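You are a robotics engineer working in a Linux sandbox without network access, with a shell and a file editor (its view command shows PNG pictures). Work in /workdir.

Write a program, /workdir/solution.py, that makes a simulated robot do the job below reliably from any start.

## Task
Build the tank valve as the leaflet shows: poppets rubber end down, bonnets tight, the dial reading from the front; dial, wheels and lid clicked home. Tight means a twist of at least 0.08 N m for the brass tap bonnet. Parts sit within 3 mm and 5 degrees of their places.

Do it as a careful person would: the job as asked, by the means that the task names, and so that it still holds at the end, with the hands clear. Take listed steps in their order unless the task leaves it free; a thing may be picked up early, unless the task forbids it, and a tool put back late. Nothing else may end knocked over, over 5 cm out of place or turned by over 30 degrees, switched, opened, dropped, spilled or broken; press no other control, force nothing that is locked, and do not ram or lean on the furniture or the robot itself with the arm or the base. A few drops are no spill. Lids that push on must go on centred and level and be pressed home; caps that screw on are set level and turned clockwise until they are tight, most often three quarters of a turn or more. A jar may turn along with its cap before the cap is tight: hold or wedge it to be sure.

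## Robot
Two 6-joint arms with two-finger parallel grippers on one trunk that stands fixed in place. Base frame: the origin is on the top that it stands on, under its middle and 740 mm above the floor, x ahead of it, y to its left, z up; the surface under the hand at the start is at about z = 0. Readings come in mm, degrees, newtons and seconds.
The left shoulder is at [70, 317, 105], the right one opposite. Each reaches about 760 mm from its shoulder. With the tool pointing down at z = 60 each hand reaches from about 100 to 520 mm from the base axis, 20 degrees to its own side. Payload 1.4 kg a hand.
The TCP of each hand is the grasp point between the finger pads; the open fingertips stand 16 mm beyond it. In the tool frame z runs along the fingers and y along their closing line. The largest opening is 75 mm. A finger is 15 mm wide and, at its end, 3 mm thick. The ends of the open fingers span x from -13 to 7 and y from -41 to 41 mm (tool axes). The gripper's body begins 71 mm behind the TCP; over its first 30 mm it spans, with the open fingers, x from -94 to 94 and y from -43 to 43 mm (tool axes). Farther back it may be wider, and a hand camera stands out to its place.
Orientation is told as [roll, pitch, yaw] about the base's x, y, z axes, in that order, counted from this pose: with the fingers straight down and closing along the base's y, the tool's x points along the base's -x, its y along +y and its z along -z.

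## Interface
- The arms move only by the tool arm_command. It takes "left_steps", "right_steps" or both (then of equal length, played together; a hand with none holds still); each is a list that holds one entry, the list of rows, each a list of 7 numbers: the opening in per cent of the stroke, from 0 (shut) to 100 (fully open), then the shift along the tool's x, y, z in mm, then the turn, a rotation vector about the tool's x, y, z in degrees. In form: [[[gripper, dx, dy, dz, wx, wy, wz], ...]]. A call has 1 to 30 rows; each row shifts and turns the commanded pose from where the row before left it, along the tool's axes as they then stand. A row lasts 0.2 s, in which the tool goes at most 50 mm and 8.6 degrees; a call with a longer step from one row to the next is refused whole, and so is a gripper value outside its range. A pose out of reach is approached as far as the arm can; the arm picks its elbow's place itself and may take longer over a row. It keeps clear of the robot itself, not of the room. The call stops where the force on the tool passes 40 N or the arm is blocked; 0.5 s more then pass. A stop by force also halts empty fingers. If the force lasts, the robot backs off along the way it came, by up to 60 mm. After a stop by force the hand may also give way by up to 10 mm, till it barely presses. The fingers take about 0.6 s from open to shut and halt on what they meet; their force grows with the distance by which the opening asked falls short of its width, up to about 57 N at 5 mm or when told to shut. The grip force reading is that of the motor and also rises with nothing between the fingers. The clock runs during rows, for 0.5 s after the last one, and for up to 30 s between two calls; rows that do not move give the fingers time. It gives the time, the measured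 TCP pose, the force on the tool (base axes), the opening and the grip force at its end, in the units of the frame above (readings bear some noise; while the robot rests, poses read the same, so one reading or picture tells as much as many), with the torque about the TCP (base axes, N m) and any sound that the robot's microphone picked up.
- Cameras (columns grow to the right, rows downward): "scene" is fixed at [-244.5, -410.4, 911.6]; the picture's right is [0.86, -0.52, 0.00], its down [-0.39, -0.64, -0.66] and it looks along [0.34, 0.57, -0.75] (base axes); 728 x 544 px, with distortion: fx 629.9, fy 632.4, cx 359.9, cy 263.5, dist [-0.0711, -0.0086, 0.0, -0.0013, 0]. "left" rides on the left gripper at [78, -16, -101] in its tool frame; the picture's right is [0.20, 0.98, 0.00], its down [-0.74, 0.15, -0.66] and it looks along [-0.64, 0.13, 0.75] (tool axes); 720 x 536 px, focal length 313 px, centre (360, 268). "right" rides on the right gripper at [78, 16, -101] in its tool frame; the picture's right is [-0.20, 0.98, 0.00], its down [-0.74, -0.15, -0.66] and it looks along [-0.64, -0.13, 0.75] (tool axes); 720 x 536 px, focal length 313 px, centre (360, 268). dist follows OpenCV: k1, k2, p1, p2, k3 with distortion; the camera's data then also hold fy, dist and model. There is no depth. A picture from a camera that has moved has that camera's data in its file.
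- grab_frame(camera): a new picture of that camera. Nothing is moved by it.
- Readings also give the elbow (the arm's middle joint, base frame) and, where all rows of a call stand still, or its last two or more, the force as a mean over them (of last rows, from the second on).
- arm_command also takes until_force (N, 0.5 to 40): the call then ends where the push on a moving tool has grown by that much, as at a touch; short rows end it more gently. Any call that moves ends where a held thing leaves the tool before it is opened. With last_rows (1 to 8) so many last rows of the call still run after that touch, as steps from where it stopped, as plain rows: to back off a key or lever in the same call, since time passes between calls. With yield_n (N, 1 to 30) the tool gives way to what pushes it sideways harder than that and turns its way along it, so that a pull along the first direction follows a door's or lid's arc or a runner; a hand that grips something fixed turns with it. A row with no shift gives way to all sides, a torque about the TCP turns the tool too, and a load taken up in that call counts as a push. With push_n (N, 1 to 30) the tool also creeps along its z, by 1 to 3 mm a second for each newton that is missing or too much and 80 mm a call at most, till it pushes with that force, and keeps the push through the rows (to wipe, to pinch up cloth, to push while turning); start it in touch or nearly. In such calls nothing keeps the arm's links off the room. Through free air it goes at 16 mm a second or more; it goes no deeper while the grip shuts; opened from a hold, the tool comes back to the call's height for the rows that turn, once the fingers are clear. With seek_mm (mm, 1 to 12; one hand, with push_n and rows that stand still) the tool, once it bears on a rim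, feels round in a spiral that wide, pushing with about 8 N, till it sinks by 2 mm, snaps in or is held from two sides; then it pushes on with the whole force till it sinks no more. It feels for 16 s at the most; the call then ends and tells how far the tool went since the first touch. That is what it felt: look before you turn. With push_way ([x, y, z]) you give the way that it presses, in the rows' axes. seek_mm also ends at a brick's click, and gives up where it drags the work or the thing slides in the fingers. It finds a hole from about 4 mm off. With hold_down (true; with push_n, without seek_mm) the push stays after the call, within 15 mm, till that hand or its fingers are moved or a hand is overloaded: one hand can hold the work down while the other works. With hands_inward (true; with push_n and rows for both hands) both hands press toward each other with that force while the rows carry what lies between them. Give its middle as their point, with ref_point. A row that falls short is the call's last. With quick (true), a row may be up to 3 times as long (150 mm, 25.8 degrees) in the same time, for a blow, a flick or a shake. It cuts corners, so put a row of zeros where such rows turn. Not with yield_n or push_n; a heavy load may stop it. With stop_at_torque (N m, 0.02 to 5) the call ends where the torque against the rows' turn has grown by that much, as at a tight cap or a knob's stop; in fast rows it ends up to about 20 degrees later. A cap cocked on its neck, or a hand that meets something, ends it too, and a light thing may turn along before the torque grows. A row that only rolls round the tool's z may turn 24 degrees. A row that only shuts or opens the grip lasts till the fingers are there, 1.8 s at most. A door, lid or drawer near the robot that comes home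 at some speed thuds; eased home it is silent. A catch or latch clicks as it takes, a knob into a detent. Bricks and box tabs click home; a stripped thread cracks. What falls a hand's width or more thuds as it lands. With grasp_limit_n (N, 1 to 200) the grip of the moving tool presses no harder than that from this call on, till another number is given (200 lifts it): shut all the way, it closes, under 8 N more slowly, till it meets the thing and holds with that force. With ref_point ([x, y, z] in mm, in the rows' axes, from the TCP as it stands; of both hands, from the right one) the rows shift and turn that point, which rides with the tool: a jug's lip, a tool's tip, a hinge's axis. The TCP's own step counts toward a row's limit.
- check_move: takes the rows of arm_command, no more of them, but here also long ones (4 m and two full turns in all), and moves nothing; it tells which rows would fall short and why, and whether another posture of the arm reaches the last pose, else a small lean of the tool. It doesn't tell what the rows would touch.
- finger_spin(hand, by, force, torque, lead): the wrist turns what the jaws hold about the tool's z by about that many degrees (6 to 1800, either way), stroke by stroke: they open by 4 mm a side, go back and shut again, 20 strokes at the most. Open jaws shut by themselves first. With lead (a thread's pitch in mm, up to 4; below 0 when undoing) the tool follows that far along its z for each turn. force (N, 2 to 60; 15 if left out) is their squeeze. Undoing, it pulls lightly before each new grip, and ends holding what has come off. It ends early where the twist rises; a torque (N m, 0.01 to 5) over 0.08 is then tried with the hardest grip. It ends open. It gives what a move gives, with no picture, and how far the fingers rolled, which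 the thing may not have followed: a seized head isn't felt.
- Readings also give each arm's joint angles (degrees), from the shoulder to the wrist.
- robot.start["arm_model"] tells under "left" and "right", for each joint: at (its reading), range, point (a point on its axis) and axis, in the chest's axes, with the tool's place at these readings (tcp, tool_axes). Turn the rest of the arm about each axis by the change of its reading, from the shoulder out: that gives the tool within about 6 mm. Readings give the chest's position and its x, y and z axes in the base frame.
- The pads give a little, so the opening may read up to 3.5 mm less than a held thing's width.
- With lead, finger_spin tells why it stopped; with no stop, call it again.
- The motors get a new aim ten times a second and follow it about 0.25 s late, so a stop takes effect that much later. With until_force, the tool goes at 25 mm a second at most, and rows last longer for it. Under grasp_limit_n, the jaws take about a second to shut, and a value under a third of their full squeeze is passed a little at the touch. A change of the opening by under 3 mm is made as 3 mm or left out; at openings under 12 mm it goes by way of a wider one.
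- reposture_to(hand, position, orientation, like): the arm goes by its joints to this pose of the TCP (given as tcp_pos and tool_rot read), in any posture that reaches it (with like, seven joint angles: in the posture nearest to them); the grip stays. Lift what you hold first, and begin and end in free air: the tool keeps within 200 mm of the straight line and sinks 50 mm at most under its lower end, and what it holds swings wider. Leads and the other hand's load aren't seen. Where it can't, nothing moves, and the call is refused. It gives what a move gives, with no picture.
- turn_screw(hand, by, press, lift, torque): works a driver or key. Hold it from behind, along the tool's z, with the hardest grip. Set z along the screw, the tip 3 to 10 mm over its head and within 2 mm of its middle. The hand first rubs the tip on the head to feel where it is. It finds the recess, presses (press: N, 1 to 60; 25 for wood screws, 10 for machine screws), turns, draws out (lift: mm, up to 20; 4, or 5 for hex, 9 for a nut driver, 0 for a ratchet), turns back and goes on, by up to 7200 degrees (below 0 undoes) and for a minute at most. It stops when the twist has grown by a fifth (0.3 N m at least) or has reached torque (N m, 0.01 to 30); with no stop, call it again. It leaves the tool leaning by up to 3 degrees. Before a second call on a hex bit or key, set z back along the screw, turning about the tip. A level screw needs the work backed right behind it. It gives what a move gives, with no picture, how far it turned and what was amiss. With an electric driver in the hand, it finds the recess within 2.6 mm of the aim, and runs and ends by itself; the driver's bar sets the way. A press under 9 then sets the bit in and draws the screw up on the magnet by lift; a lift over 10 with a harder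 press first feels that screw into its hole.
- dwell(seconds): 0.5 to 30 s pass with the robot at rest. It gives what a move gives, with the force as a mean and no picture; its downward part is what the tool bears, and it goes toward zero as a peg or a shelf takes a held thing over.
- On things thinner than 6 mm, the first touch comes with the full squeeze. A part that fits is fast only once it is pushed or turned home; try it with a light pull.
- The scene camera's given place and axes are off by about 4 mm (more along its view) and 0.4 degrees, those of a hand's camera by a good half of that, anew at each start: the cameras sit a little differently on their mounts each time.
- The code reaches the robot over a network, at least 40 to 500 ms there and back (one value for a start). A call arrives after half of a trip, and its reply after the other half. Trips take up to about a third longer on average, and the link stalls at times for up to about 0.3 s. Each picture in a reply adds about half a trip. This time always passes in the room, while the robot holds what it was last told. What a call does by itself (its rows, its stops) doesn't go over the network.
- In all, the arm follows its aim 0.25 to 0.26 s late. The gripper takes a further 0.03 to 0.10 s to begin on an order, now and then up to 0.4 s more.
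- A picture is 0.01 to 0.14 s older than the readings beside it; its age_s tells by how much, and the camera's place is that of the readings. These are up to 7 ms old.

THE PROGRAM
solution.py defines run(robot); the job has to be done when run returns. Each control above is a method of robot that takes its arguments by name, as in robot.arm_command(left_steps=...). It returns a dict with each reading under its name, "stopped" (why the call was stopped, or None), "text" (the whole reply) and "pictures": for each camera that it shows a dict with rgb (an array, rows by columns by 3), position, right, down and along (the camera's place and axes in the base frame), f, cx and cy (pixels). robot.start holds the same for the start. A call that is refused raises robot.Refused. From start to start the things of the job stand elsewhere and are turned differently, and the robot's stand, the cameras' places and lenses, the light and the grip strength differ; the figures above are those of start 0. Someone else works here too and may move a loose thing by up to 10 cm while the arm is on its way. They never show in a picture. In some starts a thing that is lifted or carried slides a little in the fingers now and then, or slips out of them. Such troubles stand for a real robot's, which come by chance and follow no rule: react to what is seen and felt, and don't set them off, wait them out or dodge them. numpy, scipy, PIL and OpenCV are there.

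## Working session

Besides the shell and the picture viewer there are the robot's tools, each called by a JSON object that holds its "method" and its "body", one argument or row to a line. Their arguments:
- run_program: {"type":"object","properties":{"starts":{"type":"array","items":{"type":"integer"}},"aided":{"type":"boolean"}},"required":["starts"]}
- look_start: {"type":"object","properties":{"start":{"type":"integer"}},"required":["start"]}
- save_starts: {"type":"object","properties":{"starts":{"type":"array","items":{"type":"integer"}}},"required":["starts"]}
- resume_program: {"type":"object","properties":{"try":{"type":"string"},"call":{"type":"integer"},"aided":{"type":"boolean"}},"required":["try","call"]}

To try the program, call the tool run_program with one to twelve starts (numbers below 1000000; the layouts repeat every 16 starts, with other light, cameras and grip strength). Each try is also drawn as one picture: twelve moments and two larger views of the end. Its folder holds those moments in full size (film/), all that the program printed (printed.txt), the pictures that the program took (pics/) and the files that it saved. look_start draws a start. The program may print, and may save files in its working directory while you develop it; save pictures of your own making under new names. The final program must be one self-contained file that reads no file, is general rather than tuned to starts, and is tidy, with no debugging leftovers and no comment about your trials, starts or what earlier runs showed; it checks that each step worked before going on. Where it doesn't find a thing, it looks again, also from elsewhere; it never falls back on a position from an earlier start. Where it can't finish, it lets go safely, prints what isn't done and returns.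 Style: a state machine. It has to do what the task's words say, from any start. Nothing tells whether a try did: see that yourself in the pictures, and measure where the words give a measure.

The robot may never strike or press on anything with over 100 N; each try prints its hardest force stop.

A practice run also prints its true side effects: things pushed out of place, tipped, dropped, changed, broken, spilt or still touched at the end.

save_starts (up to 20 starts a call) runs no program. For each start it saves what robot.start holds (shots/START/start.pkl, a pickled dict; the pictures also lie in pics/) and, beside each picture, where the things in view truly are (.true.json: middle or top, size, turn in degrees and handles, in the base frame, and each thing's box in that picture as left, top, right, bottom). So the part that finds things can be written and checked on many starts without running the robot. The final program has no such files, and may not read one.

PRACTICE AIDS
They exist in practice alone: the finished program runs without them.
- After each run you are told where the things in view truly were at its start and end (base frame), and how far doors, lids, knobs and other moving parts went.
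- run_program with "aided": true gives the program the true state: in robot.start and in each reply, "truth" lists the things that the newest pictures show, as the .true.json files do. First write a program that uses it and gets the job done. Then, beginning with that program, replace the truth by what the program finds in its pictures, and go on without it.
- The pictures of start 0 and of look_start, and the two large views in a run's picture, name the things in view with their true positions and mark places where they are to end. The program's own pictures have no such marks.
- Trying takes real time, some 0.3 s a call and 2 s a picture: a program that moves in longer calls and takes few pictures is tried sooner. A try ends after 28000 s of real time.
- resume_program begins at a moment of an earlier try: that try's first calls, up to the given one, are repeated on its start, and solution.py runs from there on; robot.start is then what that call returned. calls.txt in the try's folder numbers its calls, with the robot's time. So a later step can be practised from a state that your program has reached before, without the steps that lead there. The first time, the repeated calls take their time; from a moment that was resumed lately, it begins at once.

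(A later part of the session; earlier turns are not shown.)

```bash
cd /workdir; cat src/h_spot.py; cat dev/lib.py; cat dev/show.py; cat dev/g6.py
```

```text
# --------------------------------------------------------------------------------------
# Telling loose things by their paint and their outline.
# --------------------------------------------------------------------------------------

# The least and the most of three tones: brightness, red over green, and green over blue,
# as logarithms, and less those of the bench.
PAINTS = {
    "bench": ((-0.35, -0.04, -0.05), (0.25, 0.06, 0.08)),
    "black": ((-9, -0.08, -0.1), (-0.35, 0.08, 0.08)),
    "white": ((0.3, -0.15, -0.1), (9, 0.12, 0.15)),
    "steel": ((-9, -0.05, -0.05), (9, 0.09, 0.11)),
    "mirror": ((-9, -0.05, -0.05), (9, 0.3, 0.4)),
    "brown": ((-9, 0.15, 0.12), (0.2, 0.32, 0.33)),
    "brass": ((-9, 0.11, 0.28), (9, 0.35, 0.8)),
    "gleam": ((-0.3, -0.05, 0.16), (9, 0.35, 0.8)),
    "yellow": ((-9, 0.12, 0.8), (9, 0.42, 9)),
    "red": ((-9, 0.55, -0.1), (9, 9, 0.3)),
    "green": ((-9, -9, 0), (9, -0.3, 0.6))}
COARSEST = 2.1                          # mm a pixel; beyond this a picture tells nothing
SURE, LIKELY, GONE = 0.53, 0.36, 0.27   # scores: a thing is there; worth another look; not there
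MOST_DOUBT = 4.5
CELL = 4
CELLS = np.stack(np.meshgrid(np.arange(-20, 880, CELL), np.arange(-900, 901, CELL), [0.0]), -1)[:, :, 0]


@dataclass(eq=False)
class Lead:
    """What may be a missing thing."""
    thing: Thing
    score: float
    view: View
    points: int = 0     # on its outline

    @property
    def rank(self):
        """Of two readings of one blot, the better is that which explains more edges."""
        return self.score * self.points ** 0.3


def painted(tones, paint):
    """How well tones agree with a paint, from 0 to 1."""
    low, high = np.array(PAINTS[paint], np.float32)
    share = np.clip(1 - (np.maximum(low - tones, tones - high) / (0.25, 0.08, 0.14)).max(axis=-1), 0, 1)
    return share * np.clip(np.abs(tones[..., 0]) / 0.2, 0, 1) if paint == "steel" else share


def shrunk(mask, cells):
    return cv2.erode(mask.astype(np.uint8), np.ones((2 * cells + 1,) * 2))


def doubt_from(eye, points):
    """How far off the place of a thing on the bench may be when it is seen from the eye."""
    return np.sum((points - eye) ** 2, axis=-1) / np.maximum(eye[2] - points[..., 2], 20) / 200


class Spotter:
    def __init__(self, bench, eyes):
        self.bench, self.eyes = bench, eyes
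        self.upset = {BONNET}       # kinds that are looked for in every way that they can lie
        self.fallen = set()         # and those that may also lie on other things, or lean on them
        self.leads = []
        self.misgrips = []          # places where the fingers closed on nothing

    def open_sight(self, view, points):
        """Which points are near enough, and are hidden by no known thing."""
        to_camera = inverse(view.camera)
        view.screens = [(thing.kind.shape, to_camera @ thing.pose, 3.0) for thing in self.bench.things]
        local = carry(to_camera, points)
        shown = self.bench.within(points) & (np.linalg.norm(local, axis=-1) < COARSEST * view.focal[0])
        shown[shown] = view.shows(local[shown])
        return shown

    def tones(self, view):
        if view.tones is None:
            red, green, blue = np.moveaxis(np.log(view.image + 10), 2, 0)
            tones, size = np.dstack([(red + green + blue) / 3, red - green, green - blue]), red.shape[::-1]
            pixels = np.stack(np.meshgrid(np.arange(4, size[0], 8), np.arange(4, size[1], 8)), axis=-1)
            coarse = cv2.resize(tones, pixels.shape[1::-1], interpolation=cv2.INTER_AREA)
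            bare = self.open_sight(view, view.on_level(pixels, 0).reshape(coarse.shape))
            usual = np.array([4.7, 0.02, 0.07])
            bare &= np.abs(coarse - usual)[..., 1:].max(axis=2) < 0.13
            if bare.sum() > 50:
                usual = np.median(coarse[bare], axis=0)
            levels = (np.where(bare, coarse[..., 0], usual[0]) * 45).astype(np.uint8)
            tones[..., 0] -= cv2.resize(cv2.GaussianBlur(cv2.medianBlur(levels, 21) / 45, (0, 0), 2), size)
            tones[..., 1:] -= usual[1:]
            view.tones = tones
        return view.tones

    def patches(self, view, kind):
        """Spots where the picture has a blot of a kind's paint, or a knot of edges on a plain ground."""
        def blots(cue, points, weights, count):
            radius = (19 if kind is LID else max(8, min(kind.shape.size[:2]) / 2)) / CELL
            fine, coarse = (cv2.GaussianBlur(cue, (0, 0), spread * radius + 0.5) for spread in (0.6, 2.0))
            scores = weights * (fine - coarse)
            return [points[spot] for spot in peaks(scores, count, round(2.5 * radius) + 3) if scores[spot] > 0.12]

        cells = CELLS + UP * self.bench.floor(CELLS)[..., None] * (kind in self.fallen)
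        shown, edges = self.open_sight(view, cells + UP * 12), edge_maps(view, 2).max(axis=0)
        points = cells + UP * min(0.65 * kind.shape.size[2], 12 if kind is POPPET else np.inf)
        pixels = view.project(points)
        paint = painted(view.sample(pixels, self.tones(view)), "mirror" if kind is POPPET else kind.paint)
        if kind is POPPET:
            spots = blots(view.sample(pixels, edges), points, cv2.blur(paint, (3, 3)) * shrunk(shown, 1), 6)
        else:
            spots = blots(paint * shown, points, shown, 5 if kind in self.fallen else 3)
        tank = shrunk(shown & (np.abs(cells[..., 2] - TANK_TOP) < 4), 2)
        return spots + blots(view.sample(view.project(cells + UP * 3), edges) * tank, cells + UP * 3, tank, 3)

    def likeness(self, thing, view):
        """How much of a thing is in sight, and how well the picture has its paints and bare bench round it."""
        shape, placed = thing.kind.shape, inverse(view.camera) @ thing.pose
        tones, eye = self.tones(view), inverse(placed)[:3, 3]
        if carry(placed, shape.corners)[:, 2].min() < 20:
            return 0.0, 0.0
        self.eyes.screen(view, thing)
        corners = view.pixels(carry(placed, shape.middle + (shape.corners - shape.middle) * 1.5))
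        pixels = np.stack(np.meshgrid(*np.linspace(corners.min(0), corners.max(0), 50).T), -1).reshape(-1, 2)
        behind = eye + unit(view.rays(pixels)) @ thing.pose[:3, :3] * (norm(eye - shape.middle) + shape.radius)
        solids = [solid for solid in shape.solids if solid.paint != "clear"]
        shares = np.array([solid.crossing(behind, eye, 0.0) for solid in solids])
        paints = np.array([solid.paint or thing.kind.paint for solid in solids])[shares.argmax(axis=0)]
        shares = shares.max(axis=0)
        shown = view.shows(carry(placed, behind + (eye - behind) * shares[:, None]))
        inside, around = shown & (shares > 0), shown & shape.hides(behind, eye, 6.0) & ~shape.hides(behind, eye, 2.0)
        eye, ground, taken = view.camera[:3, 3], view.on_level(pixels, 0), np.zeros(len(pixels), bool)
        for other in self.bench.things:
            if other is not thing and other.kind is not STAND:
                local = inverse(other.pose)
                covered = other.kind.shape.hides(carry(local, ground), carry(local, eye), 3.0)
                if self.bench.carries(other, thing):
                    around &= ~covered
                else:
                    taken |= covered
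        if not inside.any():
            return 0.0, 0.0
        tones = view.sample(pixels[None], tones)[0]
        groups = [painted(tones[inside & (paints == paint)], paint) for paint in sorted(set(paints[inside]))]
        within = math.exp(np.average([math.log(0.03 + 0.97 * group.mean()) for group in groups],
                                     weights=[math.sqrt(len(group)) for group in groups]))
        bare = (painted(tones[around], "bench").sum() + 4) / (around.sum() + 5)
        return inside.sum() / np.sum(shares > 0), math.sqrt(within * bare) * (1 - 0.5 * taken[inside].mean())

    def score(self, thing, view, fit):
        in_sight, likeness = self.likeness(thing, view)
        return fit.quality * likeness * min(1, in_sight / 0.5) * fit.points / (fit.points + 10)

    def blackness(self, view, placed):
        """How surely the poppet's rubber end is where a pose has it; below zero if that end is seen to be bare."""
        toward = unit(carry(inverse(placed), view.camera[:3, 3]))
        end_on = toward[2] < -0.3
        end = ring(2.5, 0.5) if end_on else ring(5.9, 1.2)[ring(1, 0) @ toward > 0.5]
        end = end[view.shows(carry(inverse(view.camera) @ placed, end))]
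        if len(end) < 4:
            return 0.0
        slid = carry(placed, end + np.linspace(-1.5, 1.5, 1 if end_on else 5)[:, None, None] * UP * (not end_on))
        black = -0.75 - np.median(view.sample(view.project(slid), self.tones(view))[..., 0], axis=1).min()
        return black if end_on else max(black, 0.0)

    def marked(self, thing, view, seen):
        """A seen pose, turned as the marks on the thing tell: the dial's scale, and the poppet's black end."""
        self.eyes.screen(view, thing)
        if thing.kind is POPPET:
            other = seen @ POPPET.end_over_end
            return other if self.blackness(view, other) > self.blackness(view, seen) + 0.1 + 0.2 * seen[2, 2] else seen
        return faced(thing.kind, view, seen)

    def ways_to_lie(self, kind, eye, spot):
        """Groups of poses that a thing may have at a spot, each with its odds. The last may be leaning ones."""
        groups, shape, fallen = [(kind.rests[:1], 1.0)], kind.shape, kind in self.fallen
        if kind in self.upset:
            groups += [([rest], 1.0 if fallen else 0.93) for rest in kind.rests[1:]]
        if fallen and self.bench.gap(spot) < shape.radius < 40 and doubt_from(eye, spot) < 2.5:
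            groups.append(([lying(shape, rot_y(tilt) @ rot_z(spin)) for tilt in np.arange(22.5, 180, 22.5)
                            for spin in np.arange(0, kind.period or 30, 30)], 0.85))
        return groups

    def identify(self, kind, view, spot, reach, floor):
        """The thing of a kind near a spot that suits the picture best."""
        eye, shape, best = view.camera[:3, 3], kind.shape, Lead(None, 0.0, view)
        shifts = level_shifts(reach, max(2 * norm(spot - eye) / view.focal[0], reach / 16))
        for rests, odds in self.ways_to_lie(kind, eye, spot):
            leaning, poses = len(rests) > 1, []
            for rest in rests if odds > best.score + 0.3 * leaning else ():
                middle = carry(rest, shape.middle)
                place = eye + (spot - eye) * (floor + middle[2] - eye[2]) / (spot[2] - eye[2])
                period = kind.period if abs(rest[2, 2]) > 0.99 else 360
                pace = 22.5 if leaning else min(15, 400 / shape.radius, period / 4)
                turns = np.arange(0, period, pace) if period else [0]
                poses += [flat(*place, yaw) @ pose(-middle) @ rest for yaw in turns]
            self.eyes.screen(view, Thing(kind, pose(spot - shape.middle)))
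            for promise, start in search_shape(view, shape, poses, shifts, keep=8 if leaning else 3):
                if (promise + 0.25) * odds > max(best.score, 0.55):
                    thing = Thing(kind, start, doubt=doubt_from(eye, spot))
                    fit = self.eyes.fit_resting(thing, [view], start, leaning)
                    thing.pose = self.marked(thing, view, fit.pose)
                    if self.bench.gap(thing.middle) > 1:
                        lead = Lead(thing, odds * self.score(thing, view, fit), view, fit.points)
                        best = lead if lead.rank > best.rank else best
        return best

    def candidates(self, view, kind):
        """The things of a kind that the picture may show."""
        spots = [(spot, 11 + 0.45 * kind.shape.radius) for spot in self.patches(view, kind)]
        spots += [(lead.thing.middle, 6 + 2 * lead.thing.doubt) for lead in self.leads
                  if lead.thing.kind is kind and self.open_sight(view, lead.thing.middle[None])[0]]
        found = [self.identify(kind, view, spot, reach, self.bench.floor(spot) * (kind in self.fallen))
                 for spot, reach in spots]
        for block in self.bench.find(BLOCK) if kind is POPPET else ():
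            for x in POPPET_HOLES:
                spot = carry(block.pose, UP * POPPET_HOLE_FLOOR + kind.shape.middle + (x, 0, 0))
                found.append(self.identify(kind, view, spot, 5, POPPET_HOLE_FLOOR))
                found[-1].score *= 1.3      # little of it shows there, but it is a likely place
        return sorted((lead for lead in found if lead.score > LIKELY
                       and sum(norm(place - lead.thing.middle) < 12 for place in self.misgrips) < 2),
                      key=lambda lead: -lead.score)

    def agreed(self, first, second):
        """The thing that two leads stand for if they show the same from two sides, or else None."""
        eyes = np.array([lead.view.camera[:3, 3] for lead in (first, second)])
        middles = np.array([lead.thing.middle for lead in (first, second)])
        rays, doubt = unit(middles - eyes), min(first.thing.doubt, second.thing.doubt)
        depths = np.linalg.lstsq(rays.T * (1, -1), middles[1] - middles[0], rcond=None)[0]
        ends = middles + rays * depths[:, None]
        if (first.thing.kind is not second.thing.kind or angle_between(*rays) < 20 or doubt > MOST_DOUBT
                or np.abs(depths).max() > 25 or norm(ends[0] - ends[1]) > 2 + first.thing.doubt + second.thing.doubt):
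            return None
        options = []
        for lead in (first, second):
            thing = Thing(lead.thing.kind, shifted(lead.thing.pose, ends.mean(axis=0) - lead.thing.middle), doubt=doubt)
            thing.pose = self.eyes.fit_resting(thing, [first.view, second.view], thing.pose, True).pose
            for each in (thing, lead.thing):
                scores = [self.rescore(each, view).score for view in (first.view, second.view)]
                leaning = at_rest(each.kind, each.pose) is None
                options.append((min(sum(scores), 3 * min(scores)) - 0.06 * leaning, each))
        score, thing = max(options, key=lambda option: option[0])
        return thing if score > 2 * LIKELY + 0.15 else None

    def rescore(self, thing, view):
        """Fit a thing to a picture from its present pose."""
        fit = self.eyes.fit_resting(thing, [view], thing.pose, at_rest(thing.kind, thing.pose) is None)
        seen = Thing(thing.kind, self.marked(thing, view, fit.pose), doubt=doubt_from(view.camera[:3, 3], thing.middle))
        return Lead(seen, self.score(seen, view, fit), view, fit.points)

    def discover(self, view):
        """Add the missing things that the picture shows well, or that it bears out. Returns new leads."""
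        new = []
        for kind in self.bench.missing():
            for lead in self.candidates(view, kind):
                thing = lead.thing
                if kind not in self.bench.missing() or self.bench.gap(thing.middle) < 1:
                    continue
                plain = kind.lowest(thing.pose) < 13 and at_rest(kind, thing.pose) is not None
                if not (plain and lead.score > SURE and thing.doubt < MOST_DOUBT):
                    thing = next(filter(None, (self.agreed(old, lead) for old in self.leads)), None)
                if thing:
                    thing.pose = first_of(at_rest(kind, thing.pose), thing.pose)
                    self.bench.things.append(thing)
                    self.bench.ground.append(thing.pose[:2, 3])
                elif all(norm(other.thing.middle - lead.thing.middle) > 8 for other in new):
                    new.append(lead)
        self.leads = [lead for lead in self.leads + new
                      if lead.thing.kind in self.bench.missing() and self.bench.gap(lead.thing.middle) > 1][-16:]
        view.maps.clear()
        return new

    def confirm(self, thing, view):
        """Look for a thing round where it was last seen. Take its pose, or strike it off if it is gone."""
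        self.bench.things.remove(thing)
        kind, floor = thing.kind, thing.kind.lowest(thing.pose)
        same = self.rescore(thing, view)
        reach = 8 + 3 * thing.doubt + 0.3 * kind.shape.radius
        other = self.identify(kind, view, thing.middle, reach, floor * (floor > 5))
        best = same if same.rank > 0.93 * other.rank else other
        if best.score < GONE:
            return False
        thing.pose = self.marked(thing, view, nearest_turn(kind, best.thing.pose, thing.pose))
        thing.doubt = best.thing.doubt
        self.bench.things.append(thing)
        return True

    def review(self, view, skip=None):
        """Bring up to date the loose things that the picture shows well. Returns those that are gone."""
        gone = []
        for thing in [thing for thing in self.bench.things if not thing.seated and thing is not skip]:
            doubt = doubt_from(view.camera[:3, 3], thing.middle)
            in_sight, likeness = self.likeness(thing, view) if doubt < 3 else (0, 0)
            if in_sight > 0.85 and (doubt < 0.6 * thing.doubt or likeness < 0.5):
                if self.confirm(thing, view):
                    thing.pose = first_of(at_rest(thing.kind, thing.pose), thing.pose)
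                else:
                    gone.append(thing)
        return gone


"""loads src/*.py into this namespace + dev helpers"""
import glob,json,pickle,os,sys,time
for _f in sorted(glob.glob('/workdir/src/*.py')):
    exec(compile(open(_f).read(),_f,'exec'))
np.set_printoptions(precision=2, suppress=True, linewidth=220)
def loadpic(f):
    d=json.load(open(f[:-4]+'.json')); d['rgb']=cv2.imread(f)[...,::-1].copy(); return d
def overlay(view,items,crop=None,sc=3,gamma=0.8,pad=12,size=None):
    """items: (shape, placed in camera frame[, colour])"""
    outs=[view.outline(it[0],it[1],gap=4/sc)[1] for it in items]
    if crop is None:
        a=np.vstack(outs)
        if len(a)==0: a=np.array([[360,200.]])
        crop=np.r_[np.maximum(a.min(0)-pad,0),np.minimum(a.max(0)+pad,view.rgb.shape[1::-1])].astype(int)
    crop=np.array(crop)
    if size: sc=size/max(crop[2]-crop[0],crop[3]-crop[1])
    im=cv2.resize(view.rgb[crop[1]:crop[3],crop[0]:crop[2],::-1],None,fx=sc,fy=sc,interpolation=cv2.INTER_CUBIC if sc>=1 else cv2.INTER_AREA)
    im=(255*(im/255.)**gamma).astype(np.uint8)
    for it,px in zip(items,outs):
        for u in (px-crop[:2]+.5)*sc-.5:
            x,y=int(round(u[0])),int(round(u[1]))
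            if 0<=x<im.shape[1] and 0<=y<im.shape[0]: im[y,x]=it[2] if len(it)>2 else (255,255,0)
    return im
def montage(ims,cols,out,labels=None):
    H=max(i.shape[0] for i in ims);W=max(i.shape[1] for i in ims)
    M=np.zeros(((len(ims)+cols-1)//cols*H,cols*W,3),np.uint8)
    for k,i in enumerate(ims):
        M[k//cols*H:k//cols*H+i.shape[0],k%cols*W:k%cols*W+i.shape[1]]=i
        if labels: cv2.putText(M,str(labels[k]),(k%cols*W+2,k//cols*H+12),0,0.42,(0,255,255),1)
    cv2.imwrite(out,M)
def truth(st):
    T={}
    for f in glob.glob(f'/workdir/shots/{st}/pics/*.true.json'):
        for t in json.load(open(f))['things']: T[t['name'],tuple(t['centre'])]=t
    return list(T.values())
def mkview(d):
    v=View(dict(rgb=d['rgb'],f=313,cx=360,cy=268,right=[1,0,0],down=[0,1,0],along=[0,0,1],position=[0,0,0]))
    v.camera=d['camera']; v.joints=d['joints']; v.hand=[(gripper_shape(round(d['width'])),inverse(d['mount']),1.5)]; v.tag=d['tag']; v.h=d['h']
    return v
def cropat(v,p,rmm,size=260,g=0.7):
    c=v.project(np.array([p],float))[0]; r=rmm*313/norm(v.camera[:3,3]-p)
    M=np.array([[-2*r/size,0,c[0]+r],[0,-2*r/size,c[1]+r]])
    im=cv2.warpAffine(v.rgb[...,::-1],M,(size,size),flags=cv2.INTER_CUBIC|cv2.WARP_INVERSE_MAP)
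    return (255*(im/255.)**g).astype(np.uint8)
class FakeRobot:
    def __init__(s,st): s.start=pickle.load(open(f'/workdir/shots/{st}/start.pkl','rb'))
def recal(path,st,log=False):
    """redo the calibration of a data.pkl; returns data with new cameras"""
    D=pickle.load(open(path,'rb')); r=FakeRobot(st%16); arms=[Arm(r,'left'),Arm(r,'right')]; valve=Thing(VALVE,D['valve']); cal=Calibration(arms,valve)
    for a in arms: a.sightings=list(D['cal'][a.name][1]); a.tcp_seen=D['cal'][a.name][2]
    t=time.time(); cal.errors=least_squares(cal.misses,cal.errors,loss='soft_l1',f_scale=2,x_scale=cal.SPREAD,ftol=1e-3).x; m=cal.misses(cal.errors)
    if log: print('cal %.2fs'%(time.time()-t),'cost',(m**2).sum().round(),len(m)-len(cal.errors),cal.errors.round(2))
    for d in D['views']:
        a=arms[d['h']=='right']; d['camera']=a.frames(d['joints'])[-1][0]@a.mount; d['mount']=a.mount
    D['valve']=valve.pose; D['arms']=arms
    return D
KINDS={'tap poppet':POPPET,'brass tap bonnet':BONNET,'gauge magnet rotor':ROTOR,'level dial':DIAL,'red hand wheel':RED_WHEEL,'green hand wheel':GREEN_WHEEL,'yellow valve housing':HOUSING,'vent hose stub':STUB,'clear housing lid':LID,'small drilled block':BLOCK,'tank valve leaflet':LEAFLET}
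def thing_of(t):
    k=KINDS[t['name']]; base=flat(*t['centre'][:2],t['foot_top_z'][0],t['yaw']+{DIAL:90,HOUSING:90,LEAFLET:90}.get(k,0))
    if t['tilt']>45: base=base@k.rests[1]
    return Thing(k,base,k is LEAFLET)
def picfiles(d):
    calls=[int(l.split()[0]) for l in open(d+'/calls.txt') if 'grab_frame' in l]
    fs=sorted((f for f in glob.glob(d+'/pics/*.png') if not os.path.basename(f).startswith('000')),key=lambda f:int(os.path.basename(f).split('_')[0]))
    if len(calls)!=len(fs): print('pics',len(fs),'calls',len(calls))
    return dict(zip(calls,fs))
def logged_view(d,call):
    x=[x for x in pickle.load(open(d+'/fits.pkl','rb'))['fits'] if x['call']==call][0]
    v=View(loadpic(picfiles(d)[call])); v.camera=x['camera']; v.hand=[(gripper_shape(round(x['width'])),inverse(x['mount']),1.5)]
    return v
class NoBench: things=[]
"""show.py run_dir [calls or a-b ...] : overlay the logged fits on the pictures"""
from lib import *
d=sys.argv[1]; F=pickle.load(open(d+'/fits.pkl','rb'))['fits']
want=set(); size=int(os.environ.get('SZ',370)); R=os.environ.get('R')
for a in sys.argv[2:]:
    a=a.split('-'); want|=set(range(int(a[0]),int(a[-1])+1))
K={k.name:k for k in list(KINDS.values())+[VALVE]}; ims=[];labs=[]
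for c,f in picfiles(d).items():
    if c not in want: continue
    v=View(loadpic(f)); fs=[x for x in F if x["call"]==c and x["kind"]]
    if fs: v.hand=[(gripper_shape(round(fs[0]['width'])),inverse(fs[0]['mount']),1.5)]
    items=[(K[x['kind']].shape,inverse(x['camera'])@x['pose'],(0,255,255) if x['tag']=='base' else (255,255,0)) for x in fs if not(os.environ.get('NOBASE') and x['tag']=='base')]
    main=[x for x in fs if x['tag']!='base']
    if main:
        p=carry(inverse(main[0]['camera'])@main[0]['pose'],K[main[0]['kind']].shape.middle); u=v.pixels(p); r=(float(R) if R else K[main[0]['kind']].shape.radius*1.1+22)*313/norm(p)
    else: u=np.array([360,200.]); r=float(R)*2 if R else 130
    crop=np.r_[np.clip(u-r,0,(700,516)),np.clip(u+r,20,(720,536))].astype(int)
    if os.environ.get('RAW'): items=[]
    ims.append(overlay(v,items,crop,size=size,gamma=.7)[::-1,::-1]); labs.append(f'{c} '+' '.join(f"{x['tag']} {x['q']:.2f}" for x in fs))
montage(ims,min(len(ims),1500//size),'v/a.png',labs)
from g1 import *
def load_job(path):
    src=open('/workdir/dev/trace.py').read(); exec(src[src.index('def revive'):src.index('RESUME={}')],globals())
    return revive(pickle.load(open(path,'rb')),None)[1]
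if __name__=='__main__':
  for p,h in (('024_start10/states/626_RECOVER.pkl',1),('023_start26/states/650_RECOVER.pkl',1),('023_start26/states/237_RECOVER.pkl',0),('023_start10/states/243_RECOVER.pkl',0)):
    job=load_job('/workdir/runs/'+p); arm=job.arms[h]; b=job.bench
    *body,tl=arm.frames(arm.joints); B=place_balls(tl,gripper_balls(arm.side,round(arm.width)))[0]
    print(p,arm.joints.round(),arm.tool[:3,3])
    for k,s in enumerate(STAND.shape.solids):
        d=s.distance(B[:,:3])-B[:,3]
        if d.min()<70: print('  solid',k,d.min().round(1),B[d.argmin()].round(),gripper_balls(arm.side,round(arm.width))[d.argmin()].round())
    for f,balls,n in zip(body,LINK_BALLS,'upper fore wrist motor'.split()):
        L=place_balls(f,balls)[0]; print('  ',n,'to stand',[(k,(s.distance(L[:,:3])-L[:,3]).min().round()) for k,s in enumerate(STAND.shape.solids) if (s.distance(L[:,:3])-L[:,3]).min()<60],'to hand',ball_gaps(B[None],L).round())
```

```bash
cd /workdir; cat src/k_job.py
```

```text
# --------------------------------------------------------------------------------------
# The job, as a state machine. Each state is a method that returns the next state.
# --------------------------------------------------------------------------------------

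State = enum.Enum("State", "FIND_VALVE CALIBRATE SURVEY PLAN APPROACH GRASP CARRY SET_DOWN INSERT "
                           "RELEASE CHECK SCREW PRESS ALIGN RECOVER FINISH END")

TIGHT, PITCH = 0.2, 1.25    # N m that a bonnet is turned to, and mm that it sinks in a turn
MOST_TURNS = 6
HOVER = 3.0                 # a part is lined up this far over what it goes into
ASTRAY = 5.0                # one that is seen this far aside has not gone in
MOST_SETBACKS, MOST_MOVES, MOST_LOOKS = 24, 40, 48      # for one step
MOST_TOUCHES = 4            # tries at making a placed part fast and true


class Job:
    def __init__(self, robot):
        self.robot = robot
        self.arms = [Arm(robot, "left"), Arm(robot, "right")]
        self.bench = Bench(self.arms)
        self.eyes, self.planner = Eyes(self.bench), Planner(self.bench)
        self.spotter = Spotter(self.bench, self.eyes)
        self.calibration = self.search = None
        self.first_views = []               # those of the valve that the arms were calibrated by
        self.steps = list(LEAFLET_STEPS)    # those that are still to be done
        self.arm = self.arms[0]             # the one that is at work
        self.move = None                    # the one that is under way
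        self.placed = None                  # a part that is on the valve, but not yet checked
        self.fast = False                   # whether that part has clicked, or is tight
        self.setbacks = self.moves = self.looks = self.touches = 0

    def run(self):
        state = State.FIND_VALVE
        while state is not State.END:
            try:
                state = getattr(self, state.name.lower())()
            except (Setback, self.robot.Refused, ValueError) as trouble:    # ValueError: an unsolvable pose or fit
                print("Setback:", trouble)
                self.setbacks += 1
                state = (State.RECOVER if self.setbacks <= MOST_SETBACKS + 3 else
                         State.FINISH if self.setbacks <= MOST_SETBACKS + 6 else State.END)
        print("Not done: " + ", ".join(step.title for step in self.steps) if self.steps else "The valve is built.")

    @property
    def step(self):
        return self.steps[0]

    def park(self, arm):
        if np.abs(arm.joints - PARKED).max() > 8:
            self.bench.travel(arm, PARKED)

    def go(self, arm, joints):
        """Move an arm, with the other one out of the way."""
        for other in self.arms:
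            if other is not arm:
                self.park(other)
        self.arm = arm
        self.bench.travel(arm, np.ravel(joints))

    def look_from_elsewhere(self, arm, point, tried, room=20):
        """A picture of a point, from joint angles unlike those tried so far."""
        options = np.zeros((0, 6))
        for distances in ((180, 290), (290, 400), (400, 560)):
            if len(options) < 25:
                options = np.vstack([options, self.bench.vantages(arm, point, distances, room=room, alone=True)])
        if not len(options):
            raise Setback(f"the {arm.name} hand cannot get a view of that place")
        tried.append(max(options, key=lambda option: min([route_length(option, [old]) for old in tried], default=0)
                         - 0.25 * route_length(arm.joints, [option])))
        arm.opening = 15
        self.go(arm, tried[-1])
        return arm.look()

    def overview(self):
        return View(self.robot.grab_frame(camera="scene")["pictures"]["scene"])

    # Getting to know the bench --------------------------------------------------------

    def find_valve(self):
        self.bench.things, self.bench.valve = self.bench.find(STAND, seated=True), None
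        for arm in self.arms:
            if arm.opening == STROKE:
                arm.find_fingers()
            arm.opening = 15
            self.park(arm)
        views = [View(self.robot.start["pictures"]["scene"]), self.overview()]
        fit = NO_FIT if self.setbacks else best_fit(map(valve_in_scene, views))
        for arm in self.arms:
            if fit.quality < 0.6:
                self.go(arm, LOOKOUT + ((0, 35, -35)[self.setbacks % 3], 0, 0, 0, 0, 0))
                fit = valve_from_hand(arm.look())
        if fit.quality < 0.6:
            raise Setback("the valve is not to be seen")
        valve = self.bench.valve = Thing(VALVE, flat(*fit.pose[:2, 3], 0, yaw_of(fit.pose)), True)
        fit = best_fit(find_leaflet(view, valve.pose) for view in views)
        self.bench.things += [valve, Thing(LEAFLET, flat(*fit.pose[:2, 3], 0, yaw_of(fit.pose)), True)]
        self.calibration = Calibration(self.arms, valve)
        return State.CALIBRATE

    def calibrate(self):
        valve = self.bench.valve
        for arm in self.arms:
            tried = [joints for joints, *_ in arm.sightings]
            while len(arm.sightings) < 7:
                if len(tried) > len(arm.sightings) + 4:
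                    raise Setback(f"the {arm.name} hand's camera does not see the valve")
                view = self.look_from_elsewhere(arm, carry(valve.pose, (0, 0, 55)), tried,
                                                45 if len(arm.sightings) < 3 else 20)
                fit = see_valve(view, valve.pose)
                if fit.quality > 0.58:
                    self.calibration.add(arm, view, fit)
                    self.first_views.append((arm, view))
                view.maps.clear()
        self.search = Search(self.bench, valve.middle, [(480, 1.0)])
        for arm, view in self.first_views:
            view.camera = arm.frames(view.joints)[-1][0] @ arm.mount
        self.first_views.sort(key=lambda each: each[1].camera[2, 3])
        while self.first_views:
            self.take_in(self.first_views.pop()[1])
        self.take_in(self.overview())
        return State.SURVEY

    def take_in(self, view):
        """Learn what a picture tells of the loose things."""
        for thing in self.spotter.review(view):
            self.miss(thing)
        self.search.looked(view, self.spotter.discover(view))

    def miss(self, thing, fallen=False):
        """Begin a search for a thing that is not where it was."""
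        if thing in self.bench.things:
            self.bench.things.remove(thing)
        if fallen:
            self.spotter.upset.add(thing.kind)
            self.spotter.fallen.add(thing.kind)
        self.search = Search(self.bench, thing.middle, [(130, 1.0), (260, 0.2), (600, 0.04)],
                             thing.kind in self.spotter.fallen)
        self.looks = 0

    def survey(self):
        missing = set(self.bench.missing()) - {BLOCK}
        if self.placed or not missing or self.looks >= MOST_LOOKS / 3 and self.bench.find(self.step.kind):
            return State.PLAN
        if self.looks >= MOST_LOOKS:
            print(f"The {self.step.title} is nowhere to be seen.")
            return State.FINISH
        self.looks += 1
        if self.looks == 8:
            self.spotter.upset |= missing
        if self.looks == MOST_LOOKS // 2:
            self.spotter.fallen |= missing
            self.search = Search(self.bench, self.bench.valve.middle, [(130, 2.0), (600, 1.0)], True)
        arm, joints = self.search.next_look()
        arm.opening = 15
        self.go(arm, joints)
        if self.looks % 4 == 0:
            self.take_in(self.overview())
        self.take_in(arm.look())
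        return State.SURVEY

    # Fetching a part ------------------------------------------------------------------

    def plan(self):
        self.moves += 1
        if self.moves > MOST_MOVES:
            return State.FINISH
        if self.placed:
            return State.CHECK
        early = self.step.kind is HOUSING and self.moves < MOST_MOVES / 3
        self.move = (early and self.planner.rescue(self.step, self.steps[1:])
                     or self.planner.plan(self.step, self.bench.find(self.step.kind)))
        if self.move is None:
            for thing in self.bench.find(self.step.kind):
                self.miss(thing)
            raise Setback(f"no arm can bring the {self.step.title} to its place")
        return State.APPROACH

    def hover(self):
        """Bring the open fingers over the thing that is to be taken."""
        arm, move = self.move.arm, self.move
        arm.opening = self.planner.opening(move)
        self.go(arm, arm.joints_for(withdrawn(move.thing.pose @ move.grip.tool, LIFT)))

    def approach(self):
        arm, thing, grip, start = self.move.arm, self.move.thing, self.move.grip, self.move.start
        thing.pose = start
        self.hover()
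        poor_sight = arm.camera[2, 3] < 2 * thing.middle[2] + 15 or self.planner.misgivings(arm, start @ grip.tool) > 20
        view = self.look_from_elsewhere(arm, thing.middle, []) if poor_sight else arm.look()
        there = self.spotter.confirm(thing, view)
        gone = self.spotter.review(view, skip=thing) + [thing] * (not there)
        change = to_step(inverse(start @ grip.spot) @ thing.pose @ grip.spot)
        if not gone and norm(change[:3]) < 8 and norm(change[3:]) < 7:
            if poor_sight:
                self.hover()
            return State.GRASP
        self.planner.failed.append((arm, start @ grip.tool))
        self.move, thing.pose = None, first_of(at_rest(thing.kind, thing.pose), thing.pose)
        for each in gone:
            self.miss(each)
        if gone:
            self.take_in(view)
        return State.SURVEY

    def grasp(self):
        arm, thing, grip = self.arm, self.move.thing, self.move.grip
        tool = thing.pose @ grip.tool
        arm.glide(withdrawn(tool, 25))
        if not arm.glide(tool, 5, until_force=12):
            arm.settle(tool, (0, 0, FINGERTIP), 1.2, 3)
        if arm.short_of(tool) > 4:
            raise Setback(f"the fingers did not get down to the {thing.kind.name}")
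        held = inverse(arm.tool) @ thing.pose
        arm.set_fingers(0, grasp_limit_n=thing.kind.squeeze)
        if not grip.width - 4.5 < arm.width < grip.width + 3.5 or arm.width < 0.7:
            self.spotter.misgrips += [thing.middle] * (arm.width < 0.7)
            self.spotter.upset.add(thing.kind)
            raise Setback(f"the fingers did not close on the {thing.kind.name}")
        held = shifted(held, (0, -(held @ grip.spot)[1, 3], 0))
        arm.load = Load(thing, grip, held, held, arm.width)
        arm.rise(LIFT, 10)
        self.see_load(arm.look(), aside=1.0)
        self.check_hold()
        arm.load.taken = arm.load.pose
        return State.CARRY

    def see_load(self, view, aside=0.3):
        """See how the held part sits in the fingers."""
        load, fit = self.arm.load, self.eyes.fit_load(self.arm, view, aside)
        if fit.quality > POOR_FIT:
            load.thing.pose = faced(load.thing.kind, view, fit.pose)
            load.pose = inverse(self.arm.tool) @ load.thing.pose

    def check_hold(self):
        """A part that has slid much on its way to the valve has to be taken anew."""
        shift, tilt = self.arm.load.slide
        if self.move.final and (shift > 4.5 or tilt > 12):
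            raise Setback(f"the {self.move.thing.kind.name} has slid in the fingers")

    def carry(self):
        arm, move = self.arm, self.move
        if move.final:
            self.go(arm, arm.joints_for(raised(move.goal, self.step.lift) @ inverse(arm.load.pose)))
            return State.INSERT
        self.go(arm, arm.joints_for(withdrawn(self.planner.landing(move), LIFT)))
        return State.SET_DOWN

    def let_go(self, lift):
        arm, load = self.arm, self.arm.load
        arm.load = self.move = None
        arm.relax()
        load.thing.pose = arm.tool @ load.pose
        arm.set_fingers(load.grip.width + LET_GO)
        arm.rise(lift)

    def set_down(self):
        arm, thing = self.arm, self.move.thing
        self.see_load(arm.look())
        tool = self.planner.landing(self.move)
        arm.glide(raised(tool, 10), 5, until_force=12)
        arm.settle(raised(tool, 7), (0, 0, FINGERTIP), 2.0, 1)
        for force in (5, 9):
            arm.glide(raised(tool, -5), 2, until_force=force)
            if arm.tool[2, 3] < tool[2, 3] + 2:
                break
        if arm.tool[2, 3] > tool[2, 3] + 7:
            raise Setback(f"the {thing.kind.name} does not get down to the bench there")
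        self.spotter.upset.add(thing.kind)
        self.let_go(LIFT)
        thing.pose = first_of(at_rest(thing.kind, thing.pose), thing.pose)
        return State.SURVEY

    # Putting it in --------------------------------------------------------------------

    def see_base(self, view):
        return self.eyes.fit_base(self.bench.base(self.step), view).pose

    def sight_seat(self):
        """Look at the held part and at its base. Returns the part's pose at height zero over its place."""
        view = self.arm.look()
        self.see_load(view)
        return self.step.seat(self.see_base(view), 0, self.move.goal)

    def insert(self):
        def tool_at(level):
            return seat @ pose(UP * level) @ inverse(load.pose)

        def height():
            return (inverse(seat) @ arm.tool @ load.pose)[2, 3]

        def aside():
            return norm((inverse(seat) @ arm.tool @ load.pose)[:2, 3])

        def down_to(level):
            return height() < level and aside() < ASTRAY

        arm, step, load = self.arm, self.step, self.arm.load
        seat, arm.clicked = self.sight_seat(), False
        self.check_hold()
        entered = max(step.mouth - 3, step.release + 1)
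        for level in np.arange(step.clear, step.mouth + HOVER + 10, -25):
            arm.settle(tool_at(level), load.pose[:3, 3], 2.5, 1)
        for attempt in range(5):
            arm.glide(tool_at(step.mouth + HOVER), 5, until_force=10)
            seat = self.sight_seat()
            self.check_hold()
            if attempt > 1:     # sight alone has not led to the hole: aim a little aside
                asides = ring(0.3 * attempt, 0, corners=3, phase=yaw_of(inverse(seat) @ arm.tool))
                seat = seat @ pose(asides[attempt % 3])
            arm.settle(tool_at(step.mouth + HOVER - 1), load.pose[:3, 3], 0.5)
            arm.glide(tool_at(entered - 2), 2, until_force=7)
            seat = self.sight_seat()
            upright = arm.tool[2, 2] < -0.77    # a hand that leans more slides off as it feels round
            if height() > entered and aside() < 3 and upright:
                arm.seek(5)
                seat = self.sight_seat()
            for force in (7, 10, 14):
                if down_to(entered) and height() > step.release + 2:
                    arm.glide(tool_at(step.release - force / 2.5), 2, until_force=force)
                    arm.relax()
            if step.press and down_to(entered):
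                arm.press(step.press)
            if step.press and arm.clicked:
                return State.RELEASE
            if step.press or not down_to(step.release + 1):
                seat = self.sight_seat()
            if down_to(step.release + step.slack) and (attempt > 1 or not step.press):
                return State.RELEASE
            arm.glide(raised(arm.tool, step.mouth + HOVER + 10 - height()), 4)
            seat = self.sight_seat()
        raise Setback(f"the {step.title} does not go in")

    def release(self):
        step, thing, like = self.step, self.move.thing, self.move.goal
        self.placed, self.touches, thing.seated = thing, 0, True
        try:
            self.let_go(step.lift)
        finally:
            self.fast = bool(step.press) and self.arm.clicked
            thing.pose = step.seat(self.bench.base(step).pose, step.release if step.kind is BONNET else step.home, like)
        return State.CHECK

    # Making it fast -------------------------------------------------------------------

    def reach_placed(self, grips, play, sweeps=(0,)):
        """Bring a hand over the placed part. Returns the part's axis as it is seen from there."""
        thing, step, base = self.placed, self.step, self.bench.base(self.step)
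        seat = step.seat(base.pose, (step.release + step.home) / 2, thing.pose)
        self.touches += 1
        self.move = move = self.planner.handle(thing, seat, grips, play, sweeps)
        if move is None:
            raise Setback(f"no hand gets at the {step.title}")
        move.arm.opening = move.grip.width + play
        self.go(move.arm, move.arm.joints_for(raised(seat @ move.grip.tool, HAND_LIFT)))
        return self.see_base(move.arm.look()) @ inverse(base.pose) @ seat

    def take_placed(self, tool, squeeze):
        """Bring the open fingers to a pose round the placed part, and close them."""
        arm, width = self.arm, self.move.grip.width
        if arm.short_of(tool) > 4:
            arm.glide(tool, 5, until_force=12)
        if arm.short_of(tool) < 8:
            arm.settle(tool, (0, 0, FINGERTIP), 1.0, 3)
        if arm.short_of(tool) > 4:
            raise Setback(f"the fingers met something beside the {self.step.title}")
        arm.set_fingers(0, grasp_limit_n=squeeze)
        if abs(arm.width - width) > 4.5:
            raise Setback(f"the fingers did not close on the {self.step.title}")

    def leave_placed(self):
        self.arm.rise(HAND_LIFT)
        self.move = None
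        return State.CHECK

    def screw(self):
        axis = self.reach_placed([grip for grip in BONNET.grips if grip.width < 23], 12, (-140, -80))
        arm, move = self.arm, self.move
        first, stroke = axis @ move.grip.tool, 20 + yaw_of(inverse(move.start) @ move.goal)
        for _ in range(round(MOST_TURNS * 360 / abs(stroke))):
            self.take_placed(first, 20)
            if arm.swing(axis, stroke, PITCH, TIGHT / 2):
                arm.set_fingers(0, grasp_limit_n=BONNET.squeeze)
                self.fast = arm.swing(axis, -20, PITCH, TIGHT, 2.0)
            arm.set_fingers(move.grip.width + 12)
            if self.fast:
                break
            arm.swing(axis, yaw_of(first @ inverse(arm.tool)))
        return self.leave_placed()

    def press(self):
        top = self.placed.kind.shape.size[2]
        axis = self.reach_placed(pinches((0, 0, top), 0, range(0, 360, 30), (0,)), 0)
        arm, tool = self.arm, axis @ self.move.grip.tool
        arm.clicked = False
        arm.settle(raised(tool, 6), (0, 0, FINGERTIP), 1.0)
        arm.glide(raised(tool, -4), 2, until_force=7)
        arm.press(self.step.press + 3)
        self.fast = self.fast or arm.clicked
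        return self.leave_placed()

    def align(self):
        error = yaw_of(inverse(self.bench.valve.pose) @ self.placed.pose)
        axis = self.reach_placed([grip for grip in DIAL.grips if grip.cost < 3], 10, (-error,))
        self.take_placed(axis @ self.move.grip.tool, DIAL.squeeze)
        self.arm.swing(axis, -error, 0, 0.4, 2.0)
        self.arm.set_fingers(self.move.grip.width + 10)
        return self.leave_placed()

    def judge(self, view):
        """What a picture tells of the placed part: its fit, and its step from where it is to end."""
        thing, step, base = self.placed, self.step, self.bench.base(self.step)
        view.camera = base.pose @ inverse(self.see_base(view)) @ view.camera
        fit = self.eyes.fit_seated(thing, view)
        fit.pose = self.spotter.marked(thing, view, fit.pose)
        return fit, to_step(inverse(step.seat(base.pose, step.home, fit.pose)) @ fit.pose)

    def check(self):
        thing, step, tried, fits = self.placed, self.step, [self.arm.joints], []
        for attempt in range(3):
            view = self.look_from_elsewhere(self.arm, thing.middle, tried) if attempt else self.arm.look()
            fit, off = self.judge(view)
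            fits.append(fit)
            tilt = angle_between(fit.pose[:3, 2], UP)
            highest = 2 if self.fast and not attempt else 8     # a single picture is a poor judge of height
            least = POOR_FIT if self.fast else max(POOR_FIT, *(each.quality - 0.1 for each in fits))
            if fit.quality < least or norm(off[:2]) > 2.5 or tilt > 4.5 or off[2] > highest:
                continue
            loose = (step.press or step.kind is BONNET) and (off[2] > 2 or not self.fast)
            if self.touches < MOST_TOUCHES and (loose or step.kind is DIAL and abs(off[5]) > 2):
                thing.pose = fit.pose
                return State.ALIGN if not loose else State.PRESS if step.press else State.SCREW
            if abs(off[5]) < 5 and (off[2] < 1 and fit.quality > GOOD_FIT if loose else off[2] < 2.5):
                if loose:
                    print(f"The {step.title} is in its place, but was not felt to get fast.")
                thing.pose, self.placed = fit.pose, None
                self.steps.pop(0)
                self.setbacks = self.moves = 0
                self.planner.failed.clear()
                return State.SURVEY if self.steps else State.FINISH
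        fit = best_fit(fits)
        thing.pose, thing.seated, self.placed = fit.pose, False, None
        self.spotter.upset.add(thing.kind)
        if fit.quality < GOOD_FIT:
            self.miss(thing, fallen=True)
        raise Setback(f"the {step.title} does not sit right")

    # Getting out of trouble -----------------------------------------------------------

    def recover(self):
        arm, move = self.arm, self.move
        if arm.load and arm.slipped:
            move.thing.pose = arm.tool @ arm.load.pose
            if move.final and apart(move.thing.pose, move.goal) < 5 and move.thing.pose[2, 3] < self.step.mouth + 5:
                return State.RELEASE
            arm.load = None
            self.miss(move.thing, fallen=True)
        elif move:
            self.planner.failed.append((move.arm, (move.goal if arm.load else move.start) @ move.grip.tool))
        if arm.load:
            self.move = self.planner.put_down(move)
            if move.final and apart(arm.tool @ arm.load.pose, move.goal) < 20:
                arm.rise(self.step.clear - (arm.tool @ arm.load.pose)[2, 3])
            return State.CARRY
        self.move = None
        if move and self.bench.room(arm, arm.joints, arm.width)[0][0] < 10:
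            arm.set_fingers(max(arm.opening, arm.width + LET_GO, move.grip.width + LET_GO))
            arm.rise(30)
        if self.setbacks >= MOST_SETBACKS or not self.steps:
            return State.FINISH
        return State.SURVEY if self.search else State.CALIBRATE if self.first_views else State.FIND_VALVE

    def finish(self):
        if self.arm.load:
            self.arm.lower()
            self.let_go(LIFT)
        for arm in sorted(self.arms, key=lambda arm: arm.tool[2, 3]):
            self.park(arm)
        return State.END


def run(robot):
    Job(robot).run()
```

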